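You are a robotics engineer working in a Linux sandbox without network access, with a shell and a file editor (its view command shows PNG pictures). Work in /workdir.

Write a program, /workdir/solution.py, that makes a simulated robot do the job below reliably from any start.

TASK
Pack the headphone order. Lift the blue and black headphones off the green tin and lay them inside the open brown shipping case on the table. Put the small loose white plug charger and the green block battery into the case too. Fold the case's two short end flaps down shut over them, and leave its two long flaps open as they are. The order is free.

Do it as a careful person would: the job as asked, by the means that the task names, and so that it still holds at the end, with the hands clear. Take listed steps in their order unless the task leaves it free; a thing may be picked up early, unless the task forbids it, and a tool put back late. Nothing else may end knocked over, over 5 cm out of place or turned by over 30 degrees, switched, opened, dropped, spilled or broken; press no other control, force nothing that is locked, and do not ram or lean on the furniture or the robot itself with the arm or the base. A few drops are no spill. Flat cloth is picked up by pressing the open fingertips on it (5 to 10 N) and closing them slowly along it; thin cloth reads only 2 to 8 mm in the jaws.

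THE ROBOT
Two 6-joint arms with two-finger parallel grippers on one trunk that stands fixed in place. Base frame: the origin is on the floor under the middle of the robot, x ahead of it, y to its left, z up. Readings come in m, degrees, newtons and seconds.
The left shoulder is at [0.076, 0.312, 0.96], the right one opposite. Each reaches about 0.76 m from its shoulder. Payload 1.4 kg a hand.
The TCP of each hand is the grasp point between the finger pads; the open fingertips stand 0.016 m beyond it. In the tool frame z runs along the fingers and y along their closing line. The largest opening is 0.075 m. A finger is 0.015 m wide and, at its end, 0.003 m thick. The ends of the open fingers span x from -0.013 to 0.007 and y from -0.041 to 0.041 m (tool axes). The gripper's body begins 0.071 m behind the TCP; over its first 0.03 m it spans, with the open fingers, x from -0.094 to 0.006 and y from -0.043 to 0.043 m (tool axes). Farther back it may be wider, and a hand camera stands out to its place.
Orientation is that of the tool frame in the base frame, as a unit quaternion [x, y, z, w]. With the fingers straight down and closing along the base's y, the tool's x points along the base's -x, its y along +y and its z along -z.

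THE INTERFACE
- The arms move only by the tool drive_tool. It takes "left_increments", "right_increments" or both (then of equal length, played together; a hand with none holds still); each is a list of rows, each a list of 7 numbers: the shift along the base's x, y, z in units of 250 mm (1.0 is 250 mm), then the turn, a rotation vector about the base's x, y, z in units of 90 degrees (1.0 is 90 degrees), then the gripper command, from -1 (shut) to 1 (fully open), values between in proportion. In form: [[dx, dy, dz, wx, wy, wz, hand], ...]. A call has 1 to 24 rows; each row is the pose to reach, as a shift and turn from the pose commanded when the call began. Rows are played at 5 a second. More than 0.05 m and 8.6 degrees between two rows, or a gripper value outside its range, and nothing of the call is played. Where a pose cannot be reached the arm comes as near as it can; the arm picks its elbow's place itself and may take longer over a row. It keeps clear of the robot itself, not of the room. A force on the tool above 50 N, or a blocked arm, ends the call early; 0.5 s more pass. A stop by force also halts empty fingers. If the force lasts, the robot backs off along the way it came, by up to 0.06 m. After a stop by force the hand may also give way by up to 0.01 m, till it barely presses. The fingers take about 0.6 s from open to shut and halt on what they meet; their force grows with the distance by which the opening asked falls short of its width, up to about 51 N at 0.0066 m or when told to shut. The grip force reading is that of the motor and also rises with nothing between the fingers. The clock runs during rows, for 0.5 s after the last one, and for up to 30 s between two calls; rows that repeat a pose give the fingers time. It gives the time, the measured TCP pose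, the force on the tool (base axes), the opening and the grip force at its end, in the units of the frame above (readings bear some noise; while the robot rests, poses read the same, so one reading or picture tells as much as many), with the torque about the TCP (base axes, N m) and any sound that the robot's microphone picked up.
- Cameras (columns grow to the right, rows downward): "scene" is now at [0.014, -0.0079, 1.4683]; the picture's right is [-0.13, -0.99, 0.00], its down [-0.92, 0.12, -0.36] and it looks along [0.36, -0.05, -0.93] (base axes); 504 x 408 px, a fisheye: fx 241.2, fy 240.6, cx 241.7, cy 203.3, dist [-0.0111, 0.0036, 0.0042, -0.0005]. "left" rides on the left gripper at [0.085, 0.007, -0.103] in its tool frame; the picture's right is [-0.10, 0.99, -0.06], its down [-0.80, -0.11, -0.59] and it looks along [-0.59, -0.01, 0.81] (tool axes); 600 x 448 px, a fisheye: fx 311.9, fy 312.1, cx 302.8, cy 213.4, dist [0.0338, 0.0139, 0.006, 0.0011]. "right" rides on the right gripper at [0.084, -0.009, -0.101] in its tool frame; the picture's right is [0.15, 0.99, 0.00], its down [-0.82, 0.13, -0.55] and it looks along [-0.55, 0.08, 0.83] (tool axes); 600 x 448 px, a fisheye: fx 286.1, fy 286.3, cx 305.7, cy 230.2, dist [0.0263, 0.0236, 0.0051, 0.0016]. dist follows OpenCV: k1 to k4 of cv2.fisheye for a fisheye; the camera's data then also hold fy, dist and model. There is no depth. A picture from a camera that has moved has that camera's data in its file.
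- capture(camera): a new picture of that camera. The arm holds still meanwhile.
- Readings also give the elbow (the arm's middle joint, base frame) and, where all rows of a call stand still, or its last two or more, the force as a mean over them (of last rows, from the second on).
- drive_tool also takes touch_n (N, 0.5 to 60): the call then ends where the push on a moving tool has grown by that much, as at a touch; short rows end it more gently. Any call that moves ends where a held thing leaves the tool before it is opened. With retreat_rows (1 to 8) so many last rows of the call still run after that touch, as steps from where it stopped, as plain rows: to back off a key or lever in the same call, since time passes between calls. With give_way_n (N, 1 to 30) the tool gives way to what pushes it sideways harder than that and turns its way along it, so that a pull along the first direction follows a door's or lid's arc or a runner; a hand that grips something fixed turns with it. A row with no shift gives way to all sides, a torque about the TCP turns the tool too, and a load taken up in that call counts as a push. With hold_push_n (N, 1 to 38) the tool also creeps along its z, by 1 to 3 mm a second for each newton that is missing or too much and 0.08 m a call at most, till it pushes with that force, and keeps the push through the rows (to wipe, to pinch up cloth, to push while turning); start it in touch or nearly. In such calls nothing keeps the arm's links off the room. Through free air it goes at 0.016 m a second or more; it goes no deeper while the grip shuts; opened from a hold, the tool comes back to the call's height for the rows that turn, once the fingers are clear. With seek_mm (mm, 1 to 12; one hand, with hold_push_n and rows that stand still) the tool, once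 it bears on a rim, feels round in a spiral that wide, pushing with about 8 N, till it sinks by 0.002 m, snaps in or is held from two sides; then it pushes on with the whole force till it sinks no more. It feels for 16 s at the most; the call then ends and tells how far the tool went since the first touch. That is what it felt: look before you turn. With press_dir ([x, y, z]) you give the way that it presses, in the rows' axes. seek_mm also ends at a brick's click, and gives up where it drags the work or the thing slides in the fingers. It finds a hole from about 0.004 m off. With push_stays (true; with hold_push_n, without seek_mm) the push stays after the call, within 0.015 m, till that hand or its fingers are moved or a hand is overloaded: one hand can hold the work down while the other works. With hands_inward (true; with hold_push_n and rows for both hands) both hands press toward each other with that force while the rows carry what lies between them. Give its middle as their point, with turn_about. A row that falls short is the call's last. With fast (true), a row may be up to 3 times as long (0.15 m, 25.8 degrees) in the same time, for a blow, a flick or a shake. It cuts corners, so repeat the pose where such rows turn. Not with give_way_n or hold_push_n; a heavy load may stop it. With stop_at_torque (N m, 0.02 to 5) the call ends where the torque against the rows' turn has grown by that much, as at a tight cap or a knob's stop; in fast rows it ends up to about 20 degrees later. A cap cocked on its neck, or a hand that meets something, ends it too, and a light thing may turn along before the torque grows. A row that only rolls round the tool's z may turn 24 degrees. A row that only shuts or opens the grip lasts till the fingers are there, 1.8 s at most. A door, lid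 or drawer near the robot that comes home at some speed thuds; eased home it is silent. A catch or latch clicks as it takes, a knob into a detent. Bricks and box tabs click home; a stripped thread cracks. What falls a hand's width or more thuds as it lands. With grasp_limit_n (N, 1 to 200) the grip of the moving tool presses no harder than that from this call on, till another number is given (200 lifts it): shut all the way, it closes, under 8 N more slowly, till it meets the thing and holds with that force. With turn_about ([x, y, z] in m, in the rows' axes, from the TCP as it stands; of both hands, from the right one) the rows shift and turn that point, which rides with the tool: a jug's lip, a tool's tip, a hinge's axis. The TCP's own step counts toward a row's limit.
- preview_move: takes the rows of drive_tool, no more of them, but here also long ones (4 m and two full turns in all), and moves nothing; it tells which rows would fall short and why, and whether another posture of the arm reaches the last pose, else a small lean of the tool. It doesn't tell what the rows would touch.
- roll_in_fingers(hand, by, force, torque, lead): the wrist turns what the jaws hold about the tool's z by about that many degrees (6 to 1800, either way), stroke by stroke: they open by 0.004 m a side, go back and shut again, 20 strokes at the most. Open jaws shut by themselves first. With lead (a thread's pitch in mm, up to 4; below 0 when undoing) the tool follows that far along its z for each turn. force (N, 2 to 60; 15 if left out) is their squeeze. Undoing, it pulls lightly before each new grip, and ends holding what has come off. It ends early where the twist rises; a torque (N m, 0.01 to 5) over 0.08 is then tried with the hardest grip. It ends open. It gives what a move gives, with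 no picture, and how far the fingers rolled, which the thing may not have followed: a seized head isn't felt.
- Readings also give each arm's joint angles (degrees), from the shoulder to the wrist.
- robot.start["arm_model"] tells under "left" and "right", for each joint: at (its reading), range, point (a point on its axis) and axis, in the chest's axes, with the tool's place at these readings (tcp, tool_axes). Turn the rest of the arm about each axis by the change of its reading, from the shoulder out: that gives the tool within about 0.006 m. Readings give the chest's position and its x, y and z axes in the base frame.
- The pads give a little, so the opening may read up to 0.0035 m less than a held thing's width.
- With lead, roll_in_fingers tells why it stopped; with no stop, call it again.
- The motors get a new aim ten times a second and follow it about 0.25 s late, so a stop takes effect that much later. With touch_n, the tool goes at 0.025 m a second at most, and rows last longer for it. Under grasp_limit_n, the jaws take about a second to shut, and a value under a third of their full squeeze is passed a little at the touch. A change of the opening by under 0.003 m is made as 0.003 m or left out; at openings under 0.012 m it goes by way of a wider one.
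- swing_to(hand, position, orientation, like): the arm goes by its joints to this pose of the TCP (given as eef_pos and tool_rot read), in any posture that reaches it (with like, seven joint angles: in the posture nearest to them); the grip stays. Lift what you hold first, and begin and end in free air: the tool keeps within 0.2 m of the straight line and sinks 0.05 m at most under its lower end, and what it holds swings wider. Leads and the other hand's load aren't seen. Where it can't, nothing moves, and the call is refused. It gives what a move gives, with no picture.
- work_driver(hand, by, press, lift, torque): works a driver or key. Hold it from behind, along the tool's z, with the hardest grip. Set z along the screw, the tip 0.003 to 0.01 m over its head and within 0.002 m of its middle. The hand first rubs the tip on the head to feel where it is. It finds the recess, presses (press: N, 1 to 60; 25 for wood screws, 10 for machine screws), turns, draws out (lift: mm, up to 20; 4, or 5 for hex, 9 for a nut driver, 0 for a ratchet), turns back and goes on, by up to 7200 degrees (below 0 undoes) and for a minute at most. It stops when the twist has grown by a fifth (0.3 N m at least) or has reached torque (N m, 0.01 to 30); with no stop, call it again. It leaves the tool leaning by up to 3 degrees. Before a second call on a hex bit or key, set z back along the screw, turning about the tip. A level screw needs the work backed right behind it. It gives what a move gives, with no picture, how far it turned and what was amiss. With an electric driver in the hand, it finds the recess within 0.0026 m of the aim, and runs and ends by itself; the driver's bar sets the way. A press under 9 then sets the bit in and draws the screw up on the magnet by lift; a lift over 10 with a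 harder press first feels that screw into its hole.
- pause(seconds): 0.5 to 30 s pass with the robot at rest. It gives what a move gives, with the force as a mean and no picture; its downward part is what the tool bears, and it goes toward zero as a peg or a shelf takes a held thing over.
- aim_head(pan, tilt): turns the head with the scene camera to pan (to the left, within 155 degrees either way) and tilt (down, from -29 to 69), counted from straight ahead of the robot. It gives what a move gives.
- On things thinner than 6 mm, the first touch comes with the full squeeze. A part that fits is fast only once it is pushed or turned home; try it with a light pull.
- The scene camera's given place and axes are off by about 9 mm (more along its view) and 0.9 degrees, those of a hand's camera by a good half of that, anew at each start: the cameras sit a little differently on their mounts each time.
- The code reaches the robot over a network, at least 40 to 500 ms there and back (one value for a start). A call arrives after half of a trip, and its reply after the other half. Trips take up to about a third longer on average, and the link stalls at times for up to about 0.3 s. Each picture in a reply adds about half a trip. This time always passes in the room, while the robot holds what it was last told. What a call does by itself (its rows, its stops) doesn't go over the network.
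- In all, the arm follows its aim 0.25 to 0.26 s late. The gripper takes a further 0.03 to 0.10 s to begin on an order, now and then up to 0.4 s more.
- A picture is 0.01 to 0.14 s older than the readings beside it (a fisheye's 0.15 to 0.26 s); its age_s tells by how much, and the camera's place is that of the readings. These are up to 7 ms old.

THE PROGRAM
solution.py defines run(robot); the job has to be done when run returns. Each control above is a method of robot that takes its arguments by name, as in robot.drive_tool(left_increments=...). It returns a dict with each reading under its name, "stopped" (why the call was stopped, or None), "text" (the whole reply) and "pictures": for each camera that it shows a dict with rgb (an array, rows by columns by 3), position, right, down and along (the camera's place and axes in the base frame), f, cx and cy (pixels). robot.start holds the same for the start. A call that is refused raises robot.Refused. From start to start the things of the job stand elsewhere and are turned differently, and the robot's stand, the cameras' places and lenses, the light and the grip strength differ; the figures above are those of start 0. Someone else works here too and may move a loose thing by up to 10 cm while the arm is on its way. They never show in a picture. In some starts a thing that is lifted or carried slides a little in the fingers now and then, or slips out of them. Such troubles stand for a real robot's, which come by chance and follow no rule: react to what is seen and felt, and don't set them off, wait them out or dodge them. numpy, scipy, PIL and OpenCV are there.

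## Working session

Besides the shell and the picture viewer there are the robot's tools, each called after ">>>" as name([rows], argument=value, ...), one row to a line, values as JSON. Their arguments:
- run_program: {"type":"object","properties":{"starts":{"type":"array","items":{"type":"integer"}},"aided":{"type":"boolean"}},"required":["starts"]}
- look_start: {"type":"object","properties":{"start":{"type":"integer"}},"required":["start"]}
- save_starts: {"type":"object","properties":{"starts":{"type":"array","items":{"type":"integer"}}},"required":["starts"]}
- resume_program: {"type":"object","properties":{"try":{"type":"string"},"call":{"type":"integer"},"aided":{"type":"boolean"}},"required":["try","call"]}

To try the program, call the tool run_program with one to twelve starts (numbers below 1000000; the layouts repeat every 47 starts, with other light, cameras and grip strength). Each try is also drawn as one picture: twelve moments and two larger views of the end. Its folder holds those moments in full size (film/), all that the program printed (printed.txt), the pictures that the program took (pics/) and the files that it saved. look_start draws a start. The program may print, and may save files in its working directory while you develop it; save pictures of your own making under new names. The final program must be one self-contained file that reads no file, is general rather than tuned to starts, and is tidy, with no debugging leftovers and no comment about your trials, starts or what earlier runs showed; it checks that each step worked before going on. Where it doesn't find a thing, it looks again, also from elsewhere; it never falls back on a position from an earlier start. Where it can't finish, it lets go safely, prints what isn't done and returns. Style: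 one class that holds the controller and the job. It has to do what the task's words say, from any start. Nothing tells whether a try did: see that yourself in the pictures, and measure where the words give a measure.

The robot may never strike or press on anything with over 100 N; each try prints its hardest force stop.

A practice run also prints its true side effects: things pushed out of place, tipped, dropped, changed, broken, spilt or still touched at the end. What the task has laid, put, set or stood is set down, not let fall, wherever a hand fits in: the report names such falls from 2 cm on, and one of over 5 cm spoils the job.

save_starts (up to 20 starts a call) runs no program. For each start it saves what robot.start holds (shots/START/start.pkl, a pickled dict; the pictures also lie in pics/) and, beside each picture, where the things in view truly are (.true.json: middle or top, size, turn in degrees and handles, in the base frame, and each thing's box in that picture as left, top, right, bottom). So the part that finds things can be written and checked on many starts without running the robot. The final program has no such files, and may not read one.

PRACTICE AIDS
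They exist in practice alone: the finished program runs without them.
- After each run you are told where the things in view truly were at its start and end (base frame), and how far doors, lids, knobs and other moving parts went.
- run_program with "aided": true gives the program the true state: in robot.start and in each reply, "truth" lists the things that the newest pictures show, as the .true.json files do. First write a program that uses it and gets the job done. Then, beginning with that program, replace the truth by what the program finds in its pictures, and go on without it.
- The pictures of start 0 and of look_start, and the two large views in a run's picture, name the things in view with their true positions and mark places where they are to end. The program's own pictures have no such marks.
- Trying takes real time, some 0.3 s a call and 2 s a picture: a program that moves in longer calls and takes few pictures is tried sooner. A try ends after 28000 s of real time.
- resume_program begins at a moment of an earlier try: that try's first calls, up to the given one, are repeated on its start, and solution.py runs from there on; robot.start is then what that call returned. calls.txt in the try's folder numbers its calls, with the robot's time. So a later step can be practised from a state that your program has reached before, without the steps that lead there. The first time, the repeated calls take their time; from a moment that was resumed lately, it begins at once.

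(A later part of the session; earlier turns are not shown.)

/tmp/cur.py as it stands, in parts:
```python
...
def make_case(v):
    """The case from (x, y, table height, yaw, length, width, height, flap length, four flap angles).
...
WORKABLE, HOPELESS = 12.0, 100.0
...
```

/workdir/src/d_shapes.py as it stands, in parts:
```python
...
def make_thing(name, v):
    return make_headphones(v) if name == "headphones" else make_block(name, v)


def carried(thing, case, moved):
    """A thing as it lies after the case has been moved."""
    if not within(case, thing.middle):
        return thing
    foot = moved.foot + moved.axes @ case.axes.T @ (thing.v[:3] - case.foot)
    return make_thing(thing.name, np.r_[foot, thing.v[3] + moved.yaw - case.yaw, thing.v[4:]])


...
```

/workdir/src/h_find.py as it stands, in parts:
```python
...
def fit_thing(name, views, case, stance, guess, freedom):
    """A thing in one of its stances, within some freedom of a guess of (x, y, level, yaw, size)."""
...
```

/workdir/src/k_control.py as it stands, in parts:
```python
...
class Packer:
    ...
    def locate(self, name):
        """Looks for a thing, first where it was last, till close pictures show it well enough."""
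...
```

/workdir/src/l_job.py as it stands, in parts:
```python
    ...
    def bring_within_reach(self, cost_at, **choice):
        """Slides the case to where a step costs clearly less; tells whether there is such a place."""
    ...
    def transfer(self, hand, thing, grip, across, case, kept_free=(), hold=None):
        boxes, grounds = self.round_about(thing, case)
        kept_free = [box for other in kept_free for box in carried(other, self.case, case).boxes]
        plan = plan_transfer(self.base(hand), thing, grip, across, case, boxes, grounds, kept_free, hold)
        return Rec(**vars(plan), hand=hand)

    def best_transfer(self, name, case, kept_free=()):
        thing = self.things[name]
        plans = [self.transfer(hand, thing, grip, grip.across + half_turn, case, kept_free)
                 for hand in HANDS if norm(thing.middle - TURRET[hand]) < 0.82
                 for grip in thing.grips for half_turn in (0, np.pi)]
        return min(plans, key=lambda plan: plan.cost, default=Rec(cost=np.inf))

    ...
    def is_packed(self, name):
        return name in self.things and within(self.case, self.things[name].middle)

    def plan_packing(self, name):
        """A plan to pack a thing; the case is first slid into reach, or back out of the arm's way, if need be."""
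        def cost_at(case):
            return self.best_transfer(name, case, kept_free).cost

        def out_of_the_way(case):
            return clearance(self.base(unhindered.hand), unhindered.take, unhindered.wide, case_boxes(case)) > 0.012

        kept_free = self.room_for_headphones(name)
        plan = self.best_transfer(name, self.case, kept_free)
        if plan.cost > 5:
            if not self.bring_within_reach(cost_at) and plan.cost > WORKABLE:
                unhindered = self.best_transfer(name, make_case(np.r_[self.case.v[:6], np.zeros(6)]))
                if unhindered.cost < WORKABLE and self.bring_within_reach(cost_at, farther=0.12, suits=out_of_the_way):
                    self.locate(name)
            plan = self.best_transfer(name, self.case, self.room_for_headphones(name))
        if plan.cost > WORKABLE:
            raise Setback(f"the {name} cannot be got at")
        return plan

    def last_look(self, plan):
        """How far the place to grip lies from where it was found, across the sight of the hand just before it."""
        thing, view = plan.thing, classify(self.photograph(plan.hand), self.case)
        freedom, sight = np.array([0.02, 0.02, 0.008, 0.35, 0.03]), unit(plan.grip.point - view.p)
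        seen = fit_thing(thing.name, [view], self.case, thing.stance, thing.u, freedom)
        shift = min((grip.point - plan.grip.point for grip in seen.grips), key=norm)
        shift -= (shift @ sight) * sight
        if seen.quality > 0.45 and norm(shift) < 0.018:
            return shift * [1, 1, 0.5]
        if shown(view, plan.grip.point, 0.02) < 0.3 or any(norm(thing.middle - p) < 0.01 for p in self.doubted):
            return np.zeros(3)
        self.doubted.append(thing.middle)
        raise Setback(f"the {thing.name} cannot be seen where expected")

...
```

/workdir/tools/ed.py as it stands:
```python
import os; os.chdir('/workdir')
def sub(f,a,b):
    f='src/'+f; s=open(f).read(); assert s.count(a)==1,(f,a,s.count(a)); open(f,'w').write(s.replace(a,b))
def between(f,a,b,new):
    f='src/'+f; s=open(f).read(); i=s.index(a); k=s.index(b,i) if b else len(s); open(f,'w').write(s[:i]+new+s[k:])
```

```bash
cd /workdir; sed -n '/^# Length, width/,$p' src/h_find.py
```

```text
# Length, width and height of a block of size 1 on each of its faces, the usual one first.
BLOCKS = {"battery": np.array([[0.0255, 0.0165, 0.043], [0.043, 0.0255, 0.0165], [0.043, 0.0165, 0.0255]]),
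          "charger": np.array([[0.043, 0.035, 0.0245], [0.043, 0.0245, 0.035], [0.035, 0.0245, 0.043]])}
EXTENT = {"battery": np.array([0.02, 0.02, 0.02]), "charger": np.array([0.025, 0.025, 0.012]),
          "headphones": np.array([0.07, 0.07, 0.03])}
SLANT = {"battery": 0.6, "charger": 0.0, "headphones": 0.0}
SPACE = np.vstack([CORNERS, CORNERS / 2])
BLUE, BLACK, GREEN, LIME = range(4)
SURE, FAIR = 0.55, 0.35
CLOSE = 0.47


def in_sight(view, case):
    """1 where a picture shows what lies on the table or in the case, unhidden by the hand or by cardboard."""
    cols, rows = view.lens.size
    pixels = np.dstack(np.meshgrid(np.arange(1.5, cols, 4), np.arange(1.5, rows, 4)))
    covered = hidden(view.p, on_level(view, pixels, case.table + 0.04), case_boxes(case) + TRUNK[:1])
    return view.free * cv2.resize(1 - cv2.dilate(covered.astype(np.float32), disc(1)), (int(cols), int(rows)))


def classify(view, case):
    """A view as colour classes, tones (brightness, tint, paleness, busyness) and grain (the edges' doubled directions).

    Lime is a green that is yellower than that of the print on the table.
    """
    light = cv2.GaussianBlur(np.log(view.grey), (0, 0), 0.8)
    share = np.exp(light - np.percentile(light[view.free > 0], 80))
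    blue = ramp(view.blue, 0.15, 0.3) * ramp(view.blue - view.red, 0.25, 0.45)
    green = ramp(view.red, -0.05, -0.15) * ramp(view.blue, -0.04, -0.11)
    black = ramp(share, 0.45, 0.3) * ramp(view.red, -0.25, -0.12) * (1 - blue)
    pale = ramp(share, 0.25, 0.45) * ramp(np.abs(view.red - view.blue), 0.3, 0.2) * (1 - green)
    hue = np.divide(*(cv2.GaussianBlur(green * part, (0, 0), 2) - 1e-6 for part in (view.blue, view.red)))
    printed = np.clip(np.percentile(np.r_[hue[green * view.free > 0.9], 0.5], 40), 0.42, 0.6)
    down, right = np.gradient(cv2.GaussianBlur(light, (0, 0), 0.8))
    grain = np.dstack([right ** 2 - down ** 2, 2 * right * down]) / (right ** 2 + down ** 2 + 1e-4)[..., None]
    return Rec(lens=view.lens, p=view.p, R=view.R, red=view.red, sight=in_sight(view, case),
               grain=cv2.GaussianBlur(grain, (0, 0), 1),
               classes=np.float32(np.dstack([blue, black, green, green * ramp(hue - printed, 0.03, 0.17)])),
               tones=np.float32(np.dstack([light, cv2.GaussianBlur(view.red - view.blue, (0, 0), 1.5), pale,
                                           cv2.GaussianBlur(np.hypot(*np.gradient(light)), (0, 0), 1.5)])))


def shown(view, place, extent):
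    """The share of a space round a place that a view shows."""
    return sample(view.sight, project(view, place + SPACE * extent)).mean()


def headphone_patches():
    """Points on the headphones, their outward areas and their colours."""
    patches, toe = [], yaw_matrix(CUP_TOE)
    for angle in np.arange(14) * np.pi / 7:
        ring = np.array([np.cos(angle), 0, np.sin(angle)])
        for side, colour in ((1, BLUE), (-1, BLACK)):
            axis = np.array([0, side, 0])
            for radius, offset, facing, area in ((1, 0.2, 0, 9e-5), (0.97, 0.6, 0.3, 9e-5),
                                                 (0.85, 0.9, 1.1, 11e-5), (0.5, 1, np.pi / 2, 14e-5)):
                patches.append((CUP + toe @ (CUP_HALF * (radius * ring + offset * axis)),
                                area * toe @ (np.cos(facing) * ring + np.sin(facing) * axis), colour))
    for k, (a, b) in enumerate(zip(BAND, BAND[1:])):
        outward, (thick, high) = np.cross(UP, unit(b - a)), (0.005, 0.016) if k < 2 else (0.011, 0.026)
        flanks = [(s * outward, s * thick * outward + z * high * UP, high / 2) for s in (1, -1) for z in (0.5, -0.5)]
        for part in (1 / 6, 1 / 2, 5 / 6):
            for way, offset, width in [(UP, high * UP, thick)] + flanks:
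                patches.append((a + part * (b - a) + offset / 2, way * width * norm(b - a) / 3,
                                BLUE if k + part < 2.7 else BLACK))
    points, areas, colours = map(np.array, zip(*patches))
    return np.vstack([points, points * MIRROR]), np.vstack([areas, areas * MIRROR]), np.r_[colours, colours]


def battery_patches(size, colour):
    """Points on the battery, their outward areas and their colours; the ends, with the terminals, count for less."""
    face = np.array([[1, y, z] for y in np.linspace(-0.8, 0.8, 5) for z in np.linspace(-0.8, 0.8, 5)])
    points = np.vstack([np.roll(sign * face, k, 1) for k in range(3) for sign in (1, -1)][:5])
    areas = size.prod() / size / len(face) * np.where(size == size.max(), 0.4, 1)
    return (points + UP) * size / 2, np.trunc(points) * areas, np.full(len(points), colour)


def placed(u, points):
    """Points of a shape turned and sized by each sample (x, y, level, yaw, size), not yet shifted."""
    return points @ np.swapaxes(turn(u[:, 3:4] * UP), 1, 2) * u[:, 4, None, None]


def cover(views, patches, u):
    """For each sample of a shape's pose, its area that has the right colour and its area in sight, in all views."""
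    points, areas = placed(u, patches[0]) + u[:, None, :3], placed(u, patches[1]) * u[:, 4, None, None]
    right = seen = 0
    for view in views:
        ray, pixels = view.p - points, project(view, points)
        weight = np.maximum(np.einsum("ijk,ijk->ij", areas, ray), 0) * sample(view.sight, pixels)
        weight *= (norm(view.p - u[:, :3]) ** -3 * view.lens.f[0] ** 2)[:, None]
        right += (weight * sample(view.classes, pixels)[:, np.arange(points.shape[1]), patches[2]]).sum(1)
        seen += weight.sum(1)
    return right, seen


def best_pose(misfit, limits, count=1200):
    """The sample (x, y, level, yaw, size) of least misfit within limits, and that misfit."""
    return evolve(misfit, np.random.default_rng(0).uniform(*limits, (count, 5)), *limits, 8, count // 8)


def fit_patches(views, patches, limits, count=1200):
    """The pose of a coloured shape that suits the views best, and the share of it that has the right colour."""
    def misfit(u):
        right, seen = cover(views, patches, u)
        return 0.45 * seen - right

    best = best_pose(misfit, limits, count)[0]
    right, seen = cover(views, patches, best[None])
    return best, right[0] / (seen[0] + 20)


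def fit_headphones(views, limits, on_tin):
    """The headphones by their blue and black, and by whether the green of their tin shows within them."""
    points, areas, colours = headphone_patches()
    lift = on_tin * 2 * TIN_HALF[2]
    u, quality = fit_patches(views, (points + lift * UP, areas, colours), limits, 2400)
    within_ring = level_grid(u, 0.03, u[2] + lift, 0.004)
    green = [sample(ramp(view.red, -0.05, -0.13) * view.sight, project(view, within_ring)).mean() for view in views]
    quality -= 0.3 * abs(on_tin - ramp(max(green), 0.2, 0.4))
    return make_headphones(u + [0, 0, lift * u[4], 0, 0]), u, quality


def fit_battery(views, limits, size, on_print):
    """The battery by its green, which must not go on round it."""
    patches = battery_patches(size, GREEN)
    u, quality = fit_patches(views, patches, limits)
    right, seen = cover(views, patches, np.array([u, u * [1, 1, 1, 1, 1.8] - [0, 0, 0.4 * size[2], 0, 0]]))
    quality -= 0.7 * (right[1] - right[0]) / (seen[1] - seen[0] + 20)
    quality *= 1 - 0.6 * on_print * (1 - cover(views, battery_patches(size, LIME), u[None])[0][0] / (right[0] + 1))
    return make_block("battery", np.r_[u[:4], u[4] * size]), u, quality


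def tones_at(view, points):
    pixels = project(view, points)
    light, tint, pale, busy = np.moveaxis(sample(view.tones, pixels), -1, 0)
    return Rec(light=light, tint=tint, pale=pale, busy=np.tanh(busy / 0.04), seen=sample(view.sight, pixels))


def edge_along(view, points, direction):
    """How clearly a view shows an edge through each row of points, along a direction."""
    pixels, tangent, _ = edge_frames(view, points, direction)
    (x, y), (even, odd) = np.moveaxis(tangent, -1, 0), np.moveaxis(sample(view.grain, pixels), -1, 0)
    return ((even * (y * y - x * x) - odd * 2 * x * y) * sample(view.sight, pixels)).mean(-1)


def charger_likeness(view, size, u):
    """For each sample of a pose, how much a view shows a plain, pale block with its shadow, prongs and socket.

    The arrays run over the samples, the block's four sides and some points along each side.
    """
    def blend(values, weights):
        return (values * weights).sum(1) / (weights.sum(1) + 0.5)

    origin, scale = u[:, None, None, :3], u[:, 4, None, None, None]
    outward = heading(u[:, 3:4] + np.arange(4) * np.pi / 2)[:, :, None]
    to_side, rise = outward * scale * size[[0, 1, 0, 1], None, None] / 2, scale * size[2] * UP
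    sideways, to_corner = np.roll(outward, -1, 1), np.roll(to_side, -1, 1)
    foot = origin + to_side + to_corner * np.linspace(-0.68, 0.68, 5)[:, None]
    facing = (unit(view.p - foot) * outward)[:, :, 2].sum(2)
    outline, shows = foot + rise * (facing <= 0)[..., None, None], ramp(facing, 0.1, 0.5)
    uprights = origin + 0.95 * (to_side + to_corner) + rise * np.c_[[0.3, 0.5, 0.7]]
    stands_out = (facing * np.roll(facing, -1, 1) < 0) * np.maximum(shows, np.roll(shows, -1, 1))
    edges = (np.sort(edge_along(view, outline - 0.001 * outward, sideways)) @ [0.18, 0.2, 0.08, 0.07]
             + 0.3 * blend(edge_along(view, foot + rise - 0.0015 * outward, sideways), shows)
             + 0.17 * blend(edge_along(view, uprights, UP), stands_out))

    core, inner = (tones_at(view, foot + rise - inset * outward) for inset in (0.009, 0.0045))
    rind, near, around, far = (tones_at(view, outline + gap * outward) for gap in (-0.004, 0.002, 0.004, 0.009))
    warmer = np.tanh((np.minimum(rind.tint, core.tint + 0.005) - around.tint) / 0.015) * np.maximum(around.pale, 0.5)
    tinted = np.where(around.tint - core.tint > 0.15, 1.0, warmer) * around.seen
    shadow = np.tanh((far.light - near.light) / 0.08) * far.seen
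    uneven = np.minimum(np.abs(core.light - inner.light) / 0.12, 1) + core.busy
    faces = (0.23 * tinted + 0.37 * shadow - 0.13 * uneven - 0.18 * (2 - core.pale - rind.pale)) * core.seen

    end, spread = (origin + to_side + rise / 2)[:, :1], sideways[:, :1] * np.reshape([-1, 1, -2, 2], (4, 1, 1))
    pins = end + 0.0095 * spread + outward[:, :1] * np.c_[[0.006, 0.009, 0.012, 0.015]]
    prongs, back = tones_at(view, pins), tones_at(view, (foot + rise / 2)[:, 2])
    busy = (prongs.busy * prongs.seen).mean(2)
    socket = np.tanh(2 * np.maximum(back.light[:, ::4].min(1) - back.light[:, 2], 0)) * back.seen[:, 2] * shows[:, 2]
    return (edges + faces.mean((1, 2)) + 0.25 * edge_along(view, pins[:, :2], outward[:, :1]).min(1)
            + 0.16 * (busy[:, :2].min(1) - busy[:, 2:].mean(1)) + 0.22 * socket)


def fit_charger(views, limits, size):
    """The charger as the clearest view shows it, refitted within a little of that to each view."""
    def fit(view, bounds, count):
        return best_pose(lambda x: -charger_likeness(view, size, x), bounds, count)

    lead = min((fit(view, limits, 1000) for view in views), key=lambda found: found[1])[0]
    near = np.clip(lead + np.outer([-1, 1], [0.012, 0.012, 0.002, 0.15, 0.03]), *(limits + [[-0.005], [0.005]]))
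    poses, misfits = zip(*(fit(view, near, 400) for view in views))
    u = np.average(poses, 0, np.maximum(np.negative(misfits), 0.05) ** 2)
    return make_block("charger", np.r_[u[:4], u[4] * size]), u, -np.mean(misfits)


def fit_thing(name, views, case, stance, guess, freedom):
    """A thing in one of its stances, within some freedom of a guess of (x, y, level, yaw, size)."""
    limits, outside = np.array([guess - freedom, guess + freedom]), not within(case, guess[:3])
    if name == "headphones":
        thing, u, quality = fit_headphones(views, limits, outside and stance == 0)
    elif name == "battery":
        thing, u, quality = fit_battery(views, limits, BLOCKS[name][stance], outside)
    else:
        thing, u, quality = fit_charger(views, limits, BLOCKS[name][stance])
    shares = np.array([shown(view, thing.middle, EXTENT[name]) for view in views])
    close = sum(norm(view.p - thing.middle) < CLOSE and share > 0.6 for view, share in zip(views, shares))
    return Rec(**vars(thing), u=u, stance=stance, quality=quality * (0.6 + 0.4 * shares.max()), close=close)


def ring_kernel(radius, width):
    """Weights along a ring, and the directions to its middle."""
    offsets = np.mgrid[-20:21, -20:21]
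    distance = np.hypot(*offsets) + 1e-9
    weights = np.exp(-((distance - radius) / width) ** 2)
    return weights / weights.sum(), -offsets / distance


def inward_rise(image, seen, radius, noise):
    """For each point of an image, how steadily the values rise toward it across a ring of some radius."""
    slope, (ring, directions) = np.array(np.gradient(image)), ring_kernel(radius, 2.5)
    slope *= seen / (np.hypot(*slope) + noise)
    return sum(cv2.filter2D(part, -1, ring * direction) for part, direction in zip(slope, directions))


def thing_cue(name, view, pixels, step):
    """How much the pixels of a level grid look like a thing's middle."""
    blue, _, green, lime = cv2.split(sample(view.classes * view.sight[..., None], pixels))
    if name == "headphones":
        return cv2.filter2D(blue, -1, ring_kernel(0.078 / step, 0.02 / step)[0])
    if name == "battery":
        return cv2.GaussianBlur(0.25 * green + 0.75 * lime, (0, 0), 0.006 / step)
    light, tint, pale, _ = cv2.split(sample(view.tones, pixels))
    seen, unprinted = sample(view.sight, pixels), cv2.blur(cv2.morphologyEx(light, cv2.MORPH_CLOSE, disc(1)), (3, 3))
    outline = inward_rise(light, seen, 0.02 / step, 0.02) - 0.5 * inward_rise(unprinted, seen, 0.031 / step, 0.01)
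    rough = cv2.GaussianBlur(np.tanh(np.hypot(*np.gradient(light)) / 0.06), (0, 0), 0.005 / step)
    plain = cv2.erode(pale * seen, disc(1)) + 1e-4
    near, wide = (cv2.GaussianBlur(tint * plain, (0, 0), s) / cv2.GaussianBlur(plain, (0, 0), s)
                  for s in (0.007 / step, 0.025 / step))
    return (0.08 + outline + 0.25 * np.tanh((near - wide) / 0.012) - 0.3 * rough) * cv2.erode(pale, disc(0.007 / step))


def sharpness(view, grid, pixels):
    """How well a view shows each point of a level grid."""
    return sample(view.sight, pixels) * np.clip(0.35 * (view.p - grid)[..., 2] / norm(view.p - grid) ** 2, 0, 1) ** 2


def work_area(table, grid):
    return (over_table(table, grid) > -0.01) & ((grid - table.corner) @ table.axes[:, 0] < 0.5)


def likely_places(name, views, case, table):
    """The places in the work area that look most like a thing."""
    step, height, count = (0.006, 0.08, 2) if name == "headphones" else (0.002, 0.023, 10)
    grid = level_grid(case.foot, 0.6, case.table + height, step)
    total, seen = 0, 0.3
    for view in views:
        pixels = project(view, grid)
        weight = sharpness(view, grid, pixels)
        total, seen = total + weight * thing_cue(name, view, pixels, step), seen + weight
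    score = total / seen * work_area(table, grid) * np.exp(-(norm(grid - case.foot) / 0.7) ** 2)
    peak = (score == ndimage.maximum_filter(score, 25)) & (score > max(0.3 * score.max(), 0.004))
    return grid[peak][np.argsort(-score[peak])[:count]]


def find_thing(name, views, case, table, missed=()):
    """The best fit of a thing anywhere in the work area, to the two newest views of its place.

    A fit counts for less where the fingers have shut on nothing before.
    """
    def fit(place, stance):
        seen = [view for view in views if shown(view, place, EXTENT[name]) > 0.6]
        seen = sorted(seen, key=lambda view: norm(view.p - place) < CLOSE - 0.02)[-2:]
        seen = seen or [max(views, key=lambda view: shown(view, place, EXTENT[name]))]
        reach, level = 0.05 if name == "headphones" else 0.019, case.table + FLOOR * within(case, place)
        thing = fit_thing(name, seen, case, stance, np.r_[place[:2], level, 0, 1.05], [reach, reach, 0.002, 3.5, 0.17])
        thing.quality -= 0.1 * sum(norm(thing.middle - miss) < 0.02 for miss in missed)
        return thing

    found = sorted((fit(place, 0) for place in likely_places(name, views, case, table)), key=lambda t: -t.quality)
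    found += [fit(thing.middle, stance) for thing in found[:2] for stance in (1, 2)[:1 + (name in BLOCKS)]]
    return max(found, key=lambda thing: thing.quality - 0.08 * bool(thing.stance), default=Rec(quality=0, close=0))


def least_seen(views, case, table, near, tried):
    """The part of the work area that the views show worst, rather near a place and not among those tried."""
    grid = level_grid(case.foot, 0.6, case.table + 0.02, 0.01)
    wanting = work_area(table, grid) * np.exp(-(norm(grid - near) / 0.4) ** 2)
    for view in views:
        wanting *= 1 - 0.8 * sharpness(view, grid, project(view, grid))
    for place in tried:
        wanting *= ramp(norm((grid - place)[..., :2]), 0.05, 0.15)
    return grid.reshape(-1, 3)[cv2.GaussianBlur(wanting, (0, 0), 3).argmax()]
```

View /workdir/runs/047_start229/film.png

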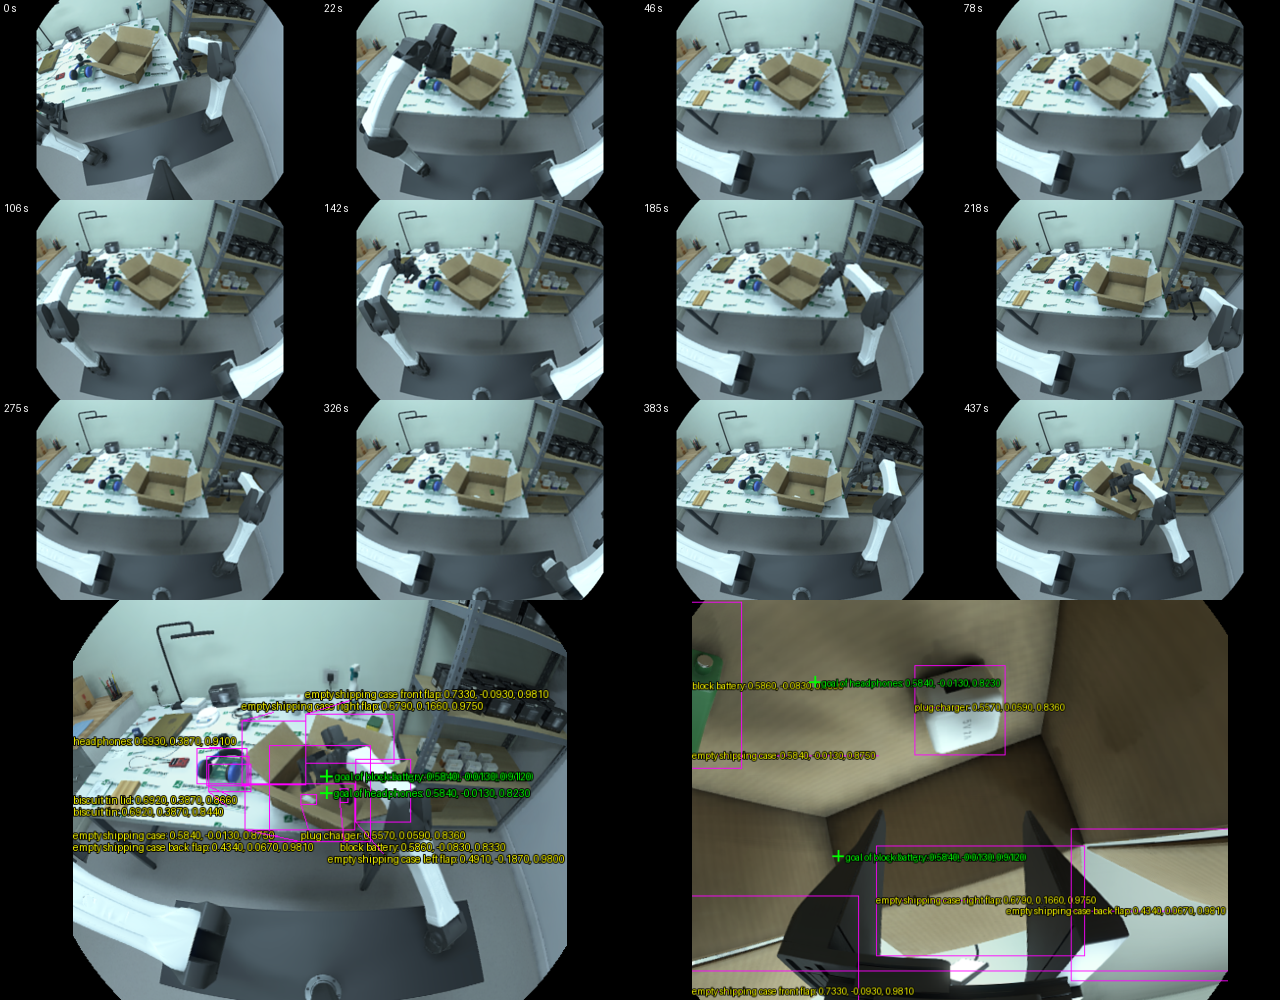

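```bash
cd /workdir; python - <<'EOF'
exec(open('/workdir/tools/ed.py').read())
sub('d_shapes.py','''    return make_thing(thing.name, np.r_[foot, thing.v[3] + moved.yaw - case.yaw, thing.v[4:]])
''','''    shape = make_thing(thing.name, np.r_[foot, thing.v[3] + moved.yaw - case.yaw, thing.v[4:]])
    return Rec(**vars(thing) | vars(shape))
''')
sub('h_find.py','''    return Rec(**vars(thing), u=u, stance=stance, quality=quality * (0.6 + 0.4 * shares.max()), close=close)
''','''    quality *= 0.6 + 0.4 * shares.max()
    return Rec(**vars(thing), level=u[2], size=u[4], stance=stance, quality=quality, close=close)
''')
sub('l_job.py','''        seen = fit_thing(thing.name, [view], self.case, thing.stance, thing.u, freedom)
''','''        guess = np.r_[thing.v[:2], thing.level, thing.v[3], thing.size]
        seen = fit_thing(thing.name, [view], self.case, thing.stance, guess, freedom)
''')
sub('l_job.py','''        thing = self.things[name]
        plans = [self.transfer(''','''        thing = carried(self.things[name], self.case, case)
        plans = [self.transfer(''')
sub('l_job.py','''            if not self.bring_within_reach(cost_at) and plan.cost > WORKABLE:
                unhindered = self.best_transfer(name, make_case(np.r_[self.case.v[:6], np.zeros(6)]))
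                if unhindered.cost < WORKABLE and self.bring_within_reach(cost_at, farther=0.12, suits=out_of_the_way):
                    self.locate(name)
''','''            if self.bring_within_reach(cost_at):
                if self.is_packed(name):
                    self.locate(name)
            elif plan.cost > WORKABLE and not self.is_packed(name):
                unhindered = self.best_transfer(name, make_case(np.r_[self.case.v[:6], np.zeros(6)]))
                if unhindered.cost < WORKABLE and self.bring_within_reach(cost_at, farther=0.12, suits=out_of_the_way):
                    self.locate(name)
''')
EOF
grep -n "\.u\b" src/[a-l]_*.py; ./build.sh; cat tools/t_mv3.py; cat src/g_table.py; grep -n -A6 "^def within\|^def with_flap" src/*.py; python --version
```

```text
2205 solution.py
from lib import *
rng=np.random.default_rng(0); N=0; bad=[]
for n in range(47):
    try: s,T=load(n); case=true_case(T); th=true_things(T); c=th['charger']
    except Exception as e: print(n,'skip'); continue
    flat=make_case(np.r_[case.v[:6],np.zeros(6)])
    for k in range(8):
        v=c.v.copy(); v[:3]+=heading(k*np.pi/4+rng.random())*rng.uniform(0.05,0.1); v[3]+=rng.uniform(-.3,.3); t=make_block('charger',v); N+=1
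        d=min(norm((t.middle-TURRET[h])[:2]) for h in HANDS)
        if d<0.52: continue
        best=np.inf
        for g in t.grips[::-1]:
            for h in HANDS:
                for a in (0,np.pi):
                    if best>8 and norm(t.middle-TURRET[h])<0.82: best=min(best,plan_transfer(TURRET[h],t,g,g.across+a,flat,TRUNK,[table_box(case.table-0.005)],[]).cost)
        if best>8: bad.append((n,round(d,3),round(case.table,2),round(best,1)))
print(N,bad)


# ---------------------------------------------------------------- finding the table
def turned_grid(middle, yaw, ahead, left):
    """Level points at all pairs of offsets from a middle, ahead along a heading and to its left."""
    return middle + ahead[:, None, None] * heading(yaw) + left[None, :, None] * heading(yaw + np.pi / 2)


def find_table(views, case):
    """The bright table top under the case: its heading and its front right corner."""
    step = 0.005
    ahead, left = np.arange(-0.42, 0.85, step), np.arange(-0.65, 0.9, step)
    layers = [np.dstack([np.log(v.grey), past_boxes(v, case_boxes(case) + TRUNK[:1], 2)]) for v in views]

    def outline(yaw):
        grid, edges = turned_grid(case.foot, yaw, ahead, left), 0
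        for view, layer in zip(views, layers):
            light, seen = cv2.split(sample(layer, project(view, grid)))
            light = cv2.blur(cv2.morphologyEx(light, cv2.MORPH_CLOSE, disc(4)), (3, 3))
            edges += np.tanh(np.array(np.gradient(light)) / 0.08) * cv2.erode(np.uint8(seen > 0.9), disc(2))
        front = edges[0, :, ::-1].cumsum(1)[:, ::-1]
        score = front + edges[1, ::-1].cumsum(0)[::-1] - front[ahead > 0.45].min(0)
        score = score[ahead < -0.08][:, left < -0.1]
        row, col = np.unravel_index(score.argmax(), score.shape)
        return Rec(score=score[row, col] * step, yaw=yaw, axes=yaw_matrix(yaw), corner=grid[row, col])

    rough = max(map(outline, np.radians(np.arange(-58, 59, 2))), key=lambda table: table.score)
    return max(map(outline, rough.yaw + np.radians([-0.7, 0, 0.7])), key=lambda table: table.score)


def over_table(table, points):
    """How far points lie within the table's front and right edges."""
    return ((points - table.corner) @ table.axes)[..., :2].min(-1)


def brink(table, points):
    """By how much points lie too near the table's edges for a thing that falls from there to stay on it."""
    return np.maximum(np.minimum(0.02 + 0.55 * (points - table.corner)[..., 2], 0.14) - over_table(table, points), 0)


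def keep_out(table):
    """Boxes round the rack beside the table and round the tall things at the table's back."""
    return [(table.corner + table.axes @ [0.92, -0.60, 0], table.axes, (0.5, 0.5, 1.5)),
            (table.corner + table.axes @ [1.16, 0.5, 0], table.axes, (0.5, 1.5, 0.5))]
src/c_case.py:343:def with_flap(case, index, angle):
src/c_case.py-344-    v = case.v.copy()
src/c_case.py-345-    v[8 + index] = angle
src/c_case.py-346-    return make_case(v)
src/c_case.py-347-
src/c_case.py-348-
src/c_case.py:349:def within(case, points, margin=0.0):
src/c_case.py-350-    """Whether points lie over the case's floor, by a margin."""
src/c_case.py-351-    return (np.abs((points - case.foot) @ case.axes)[..., :2] < case.size[:2] / 2 - margin).all(-1)
src/c_case.py-352-
src/c_case.py-353-
src/c_case.py-354-def sheet_depth(eye, ray, box):
src/c_case.py-355-    """How far along each ray a thin box is met; infinite where it is missed."""
Python 3.13.15
```

>>> run_program(starts=[229,228], aided=true)

```text
start 229: the program ran to its end; ended at 909 s after 421 calls; force stops 0; side effects: none; picture: runs/048_start229/film.png
truly, at the start (base frame, m): headphones middle [0.693, 0.387, 0.91], turned -100.0 degrees; case top [0.673, 0.053, 0.823], turned 52.0 degrees; plug charger middle [0.552, -0.226, 0.83], turned 50.0 degrees; empty shipping case middle [0.673, 0.053, 0.875], turned 52.0 degrees; block battery middle [0.433, -0.319, 0.843], turned -59.0 degrees; empty shipping case right flap middle [0.797, 0.212, 0.975], turned to 47.1 degrees (shut -90.0, open 60.0); empty shipping case left flap middle [0.557, -0.097, 0.986], turned to 31.9 degrees (shut -90.0, open 60.0); biscuit tin lid middle [0.692, 0.387, 0.866], turned -100.0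 degrees; biscuit tin middle [0.692, 0.387, 0.844], turned -100.0 degrees
truly, at the end (base frame, m): headphones middle [0.667, 0.014, 0.861], turned -167.0 degrees; case top [0.676, 0.061, 0.823], turned 53.0 degrees; plug charger middle [0.674, 0.01, 0.836], turned 93.0 degrees; empty shipping case middle [0.676, 0.061, 0.875], turned 53.0 degrees; block battery middle [0.645, 0.086, 0.849], turned -106.0 degrees; empty shipping case right flap middle [0.733, 0.135, 0.933], turned to -90.0 degrees (shut -90.0, open 60.0); empty shipping case left flap middle [0.62, -0.014, 0.933], turned to -90.0 degrees (shut -90.0, open 60.0)
truly, parts that move: empty shipping case right flap turns from -90 (shut) to 60 (open) degrees: 47.1 at the start, -90 to 47.6 on the way, -90 at the end; empty shipping case left flap turns from -90 (shut) to 60 (open) degrees: 31.9 at the start, -90 to 43.8 on the way, -90 at the end; empty shipping case back flap turns from -90 (shut) to 60 (open) degrees: 45 at the start, 45 to 45.5 on the way, 45.5 at the end; empty shipping case front flap turns from -90 (shut) to 60 (open) degrees: 45.1 at the start, 45.1 to 46.6 on the way, 46.6 at the end; music player plus button slides from 0 (shut) to 2 (open) mm: -0 at the start, -0 to -0 on the way, -0 at the end; music player minus button slides from 0 (shut) to 2 (open) mm: -0 at the start, -0 to -0 on the way, -0 at the end; music player play button slides from 0 (shut) to 2 (open) mm: -0 at the start, -0 to -0 on the way, -0 at the end
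Setback: stopped in row 5 (right hand): the held thing left the tool; the commanded pose is now the measured one.
Setback: the charger cannot be seen where expected.
Setback: stopped in row 15 (left hand): the held thing left the tool; the commanded pose is now the measured one.
The order is packed and the end flaps are shut.

start 228: the program ran to its end; ended at 670 s after 308 calls; force stops 0; side effects: tin was pushed out of place; headphones is still touched; picture: runs/048_start228/film.png
truly, at the start (base frame, m): headphones middle [0.747, 0.304, 0.881], turned -104.0 degrees; case top [0.699, 0.001, 0.794], turned 75.0 degrees; plug charger middle [0.699, -0.335, 0.799], turned 83.0 degrees; empty shipping case middle [0.699, 0.001, 0.845], turned 75.0 degrees; block battery middle [0.649, -0.246, 0.813], turned 77.0 degrees; empty shipping case right flap middle [0.751, 0.202, 0.939], turned to 55.1 degrees (shut -90.0, open 60.0); empty shipping case left flap middle [0.648, -0.196, 0.945], turned to 48.1 degrees (shut -90.0, open 60.0); empty shipping case back flap middle [0.535, 0.043, 0.952], turned to 45.1 degrees (shut -90.0, open 60.0); biscuit tin lid middle [0.747, 0.304, 0.837], turned -104.0 degrees; biscuit tin middle [0.747, 0.304, 0.814], turned -104.0 degrees
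truly, at the end (base frame, m): headphones middle [0.181, 0.475, 1.146], turned -22.0 degrees; case top [0.7, 0.006, 0.794], turned 76.0 degrees; empty shipping case middle [0.7, 0.006, 0.845], turned 76.0 degrees; block battery middle [0.739, -0.051, 0.819], turned 14.0 degrees; empty shipping case right flap middle [0.722, 0.097, 0.903], turned to -90.0 degrees (shut -90.0, open 60.0); empty shipping case left flap middle [0.651, -0.194, 0.941], turned to 52.8 degrees (shut -90.0, open 60.0)
truly, parts that move: empty shipping case right flap turns from -90 (shut) to 60 (open) degrees: 55.1 at the start, -90 to 55.5 on the way, -90 at the end; empty shipping case left flap turns from -90 (shut) to 60 (open) degrees: 48.1 at the start, 47.3 to 52.8 on the way, 52.8 at the end; empty shipping case back flap turns from -90 (shut) to 60 (open) degrees: 45.1 at the start, 45.1 to 47.2 on the way, 47.2 at the end; empty shipping case front flap turns from -90 (shut) to 60 (open) degrees: 45 at the start, 45 to 46.4 on the way, 46.4 at the end; music player minus button slides from 0 (shut) to 1 (open) mm: -0 at the start, -0 to -0 on the way, -0 at the end; music player plus button slides from 0 (shut) to 1 (open) mm: -0 at the start, -0 to -0 on the way, -0 at the end; music player play button slides from 0 (shut) to 1 (open) mm: -0 at the start, -0 to -0 on the way, -0 at the end
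Setback: the left arm fell short.
Setback: the left arm fell short.
Setback: the left arm fell short.
Setback: the left arm fell short.
Setback: the left arm fell short.
Setback: the left arm fell short.
Setback: the left arm fell short.
Setback: the case has been moved.
Not done: packing the headphones, folding the flaps.
```

View /workdir/runs/048_start228/film.png

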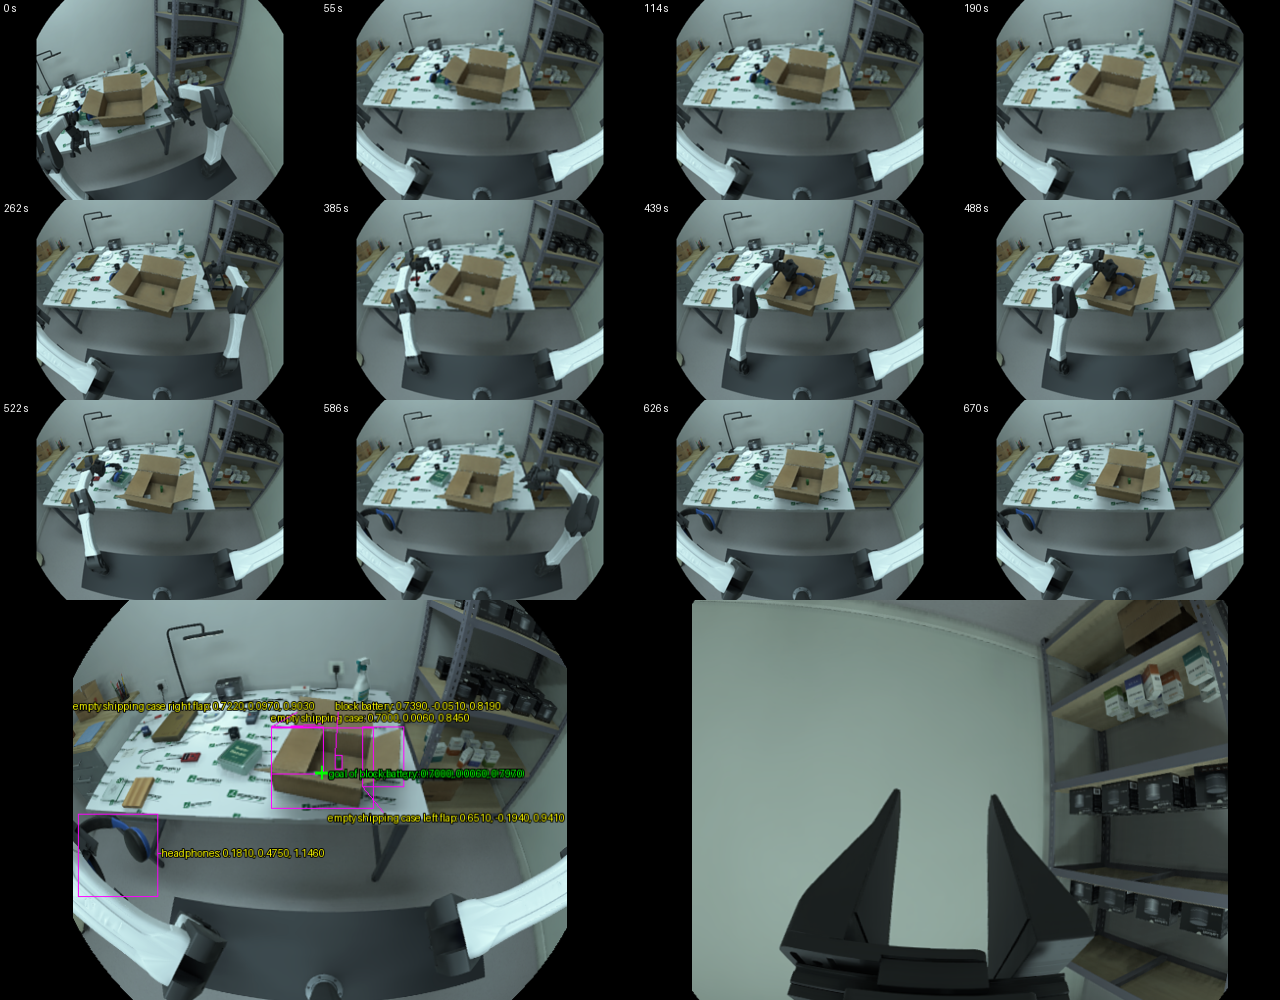

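```bash
cd /workdir; L=runs/048_start228/log.txt; a=$(grep -n "> pack headphones" $L | head -1 | cut -d: -f1); sed -n "$a,\$p" $L | grep -vE "round_about|raised|best_transfer|^> photograph|capture" | head -120 | cut -c1-230
```

```text
> pack headphones
> plan_packing headphones
> room_for_headphones headphones
< room_for_headphones () 0.0s
< plan_packing {hand=left cost=2.688} 0.3s
> take {hand=left cost=2.688}
> seize {hand=left cost=2.688}
> travel right [-1.309 -0.611  1.484  1.431  0.     0.   ]
   #158 right 24 t 377.3 [0.1207, -0.4654, 1.1839] F [2.8, 0.9, 2.9] open 0.0749 0.0  
   #159 right 1 t 378.4 [0.1043, -0.4517, 1.1793] F [3.7, 0.9, 4.4] open 0.0749 0.0  
      off [ 0. -2.  3.]
> approach left [ 0.206  1.067  0.817  0.358 -0.42   0.189] 0.065
> travel left [ 0.272  1.105  0.508  0.579 -0.539  0.137]
   #160 left 20 t 383.4 [0.7194, 0.4049, 0.9836] F [-7.1, -1.8, -1.3] open 0.0749 0.0  
      off [-2.  2.  4.]
> case_has_moved
< case_has_moved False 0.1s
   #163 left 2 t 386.9 [0.7249, 0.4026, 0.9739] F [8.1, 3.2, 2.1] open 0.0749 0.1  
      off [-1.  4.  6.]
> settle left [ 0.263  1.112  0.544  0.534 -0.532  0.131]
   #164 left 1 t 388.1 [0.7264, 0.3986, 0.9675] F [-11.7, -2.2, -1.5] open 0.0749 0.1  
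      off [ 1.  0. -0.]
< approach <(6, 6)> 0.1s
> last_look {hand=left cost=2.688}
  last look {name=headphones v=[ 0.755  0.306  0.848 -0.221  1.124] quality=0.836 stance=0 close=1}
< last_look [0.003 0.006 0.001] 0.2s
> arrive left <(6, 6)> False
   #167 left 11 t 393.5 [0.7256, 0.3824, 0.907] F [10.0, 3.8, 0.7] open 0.0749 0.0  
      off [-1. -2. -2.]
> settle left [ 0.215  1.099  0.751  0.394 -0.428  0.196]
> set_grip left 0.000 45
   #168 left 3 t 396.0 [0.7256, 0.3825, 0.9054] F [4.4, 2.2, 0.6] open 0.0364 42.9  
   #169 left 19 t 400.9 [0.7501, 0.4751, 0.9507] F [12.4, 4.1, -2.9] open 0.0343 41.0  
      off [-10.  -6. -56.]
> set_down [-0.336  1.154  0.627  0.823 -0.317  0.567] {name=headphones v=[ 0.598  0.004  0.798 -1.026  1.1  ]}
> approach left [-0.336  1.154  0.627  0.823 -0.317  0.567] 0.035
> travel left [-0.24   0.9    0.582  0.964 -0.526  0.463]
   #170 left 22 t 406.3 [0.6158, 0.1058, 0.9969] F [4.5, -0.1, -2.4] open 0.0343 40.8  
      off [ -3.  10. -20.]
> case_has_moved
< case_has_moved False 0.1s
   #173 left 16 t 412.6 [0.6501, 0.0684, 0.9602] F [3.3, 0.2, 12.2] open 0.0343 39.8  ['heard: thud']
      off [19. -3. 61.]
> settle left [-0.313  1.009  0.808  0.7   -0.396  0.543]
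< approach <(4, 6)> 0.2s
> arrive left <(4, 6)> False
   #174 left 6 t 414.7 [0.6604, 0.0634, 0.96] F [-9.5, 4.6, 14.2] open 0.0339 39.3  
! arrive the left arm fell short
! set_down the left arm fell short
! pack the left arm fell short
> recover
   #176 left 12 t 419.9 [0.6613, 0.0642, 0.9661] F [-8.7, 3.0, -1.8] open 0.0339 39.5  
      off [1. 1. 6.]
> set_grip left 0.000 45
   #177 left 3 t 421.5 [0.6612, 0.0641, 0.9663] F [-5.2, 1.2, -0.3] open 0.0339 39.2  
> case_has_moved
< case_has_moved False 0.1s
> pack headphones
> room_for_headphones headphones
< room_for_headphones () 0.0s
> set_down [-0.321  1.084  0.795  0.68  -0.37   0.556] {name=headphones v=[ 0.598  0.003  0.798 -1.028  1.1  ]}
> approach left [-0.321  1.084  0.795  0.68  -0.37   0.556] 0.035
> travel left [-0.241  0.961  0.523  0.978 -0.544  0.456]
   #180 left 3 t 425.3 [0.6239, 0.0967, 0.9659] F [18.4, -4.0, -1.9] open 0.0339 39.1  
      off [ -0.   6. -37.]
> case_has_moved
< case_has_moved False 0.1s
   #183 left 16 t 431.6 [0.6542, 0.064, 0.9609] F [3.0, -0.5, 11.3] open 0.0339 39.5  
! approach the left arm fell short
! set_down the left arm fell short
! pack the left arm fell short
> recover
   #185 left 8 t 436.0 [0.6546, 0.0639, 0.9644] F [-14.4, 3.9, -3.5] open 0.0339 39.5  
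      off [ 0. -0.  4.]
> set_grip left 0.000 45
   #186 left 3 t 437.5 [0.6547, 0.0641, 0.9646] F [-7.8, 1.6, -2.1] open 0.0339 39.3  
> case_has_moved
< case_has_moved False 0.1s
> pack headphones
> room_for_headphones headphones
< room_for_headphones () 0.0s
> set_down [-0.321  1.084  0.795  0.68  -0.37   0.556] {name=headphones v=[ 0.598  0.003  0.798 -1.028  1.1  ]}
> approach left [-0.321  1.084  0.795  0.68  -0.37   0.556] 0.035
> travel left [-0.241  0.961  0.523  0.978 -0.544  0.456]
   #189 left 3 t 441.4 [0.6209, 0.0985, 0.9794] F [1.4, -0.2, -4.0] open 0.0339 39.1  
      off [ -3.   7. -24.]
> case_has_moved
< case_has_moved False 0.1s
   #192 left 16 t 447.6 [0.654, 0.0643, 0.9609] F [2.9, -0.3, 10.6] open 0.0339 38.9  
! approach the left arm fell short
! set_down the left arm fell short
! pack the left arm fell short
> recover
   #194 left 8 t 452.1 [0.6553, 0.0653, 0.9647] F [-2.0, 0.1, -1.3] open 0.0339 39.5  
      off [1. 1. 4.]
> set_grip left 0.000 45
   #195 left 3 t 453.6 [0.6553, 0.0652, 0.9647] F [-4.9, 1.6, -1.8] open 0.0339 39.4  
> case_has_moved
< case_has_moved False 0.1s
> pack headphones
> room_for_headphones headphones
< room_for_headphones () 0.0s
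> set_down [-0.321  1.084  0.795  0.68  -0.37   0.556] {name=headphones v=[ 0.598  0.003  0.798 -1.028  1.1  ]}
> approach left [-0.321  1.084  0.795  0.68  -0.37   0.556] 0.035
> travel left [-0.241  0.961  0.523  0.978 -0.544  0.456]
   #198 left 3 t 457.5 [0.6203, 0.0968, 0.9756] F [-13.7, 4.0, -7.7] open 0.0339 39.6  
      off [ -4.   6. -28.]
> case_has_moved
< case_has_moved False 0.1s
   #201 left 16 t 463.7 [0.6533, 0.065, 0.961] F [3.2, -1.0, 11.4] open 0.0339 39.2  
! approach the left arm fell short
! set_down the left arm fell short
! pack the left arm fell short
> recover
   #203 left 8 t 468.1 [0.655, 0.0645, 0.9652] F [6.4, -1.8, 2.7] open 0.0339 39.1  
      off [ 1. -0.  4.]
> set_grip left 0.000 45
   #204 left 3 t 469.7 [0.655, 0.0646, 0.9649] F [1.3, 0.0, 0.9] open 0.0339 39.5  
> case_has_moved
< case_has_moved False 0.1s
```

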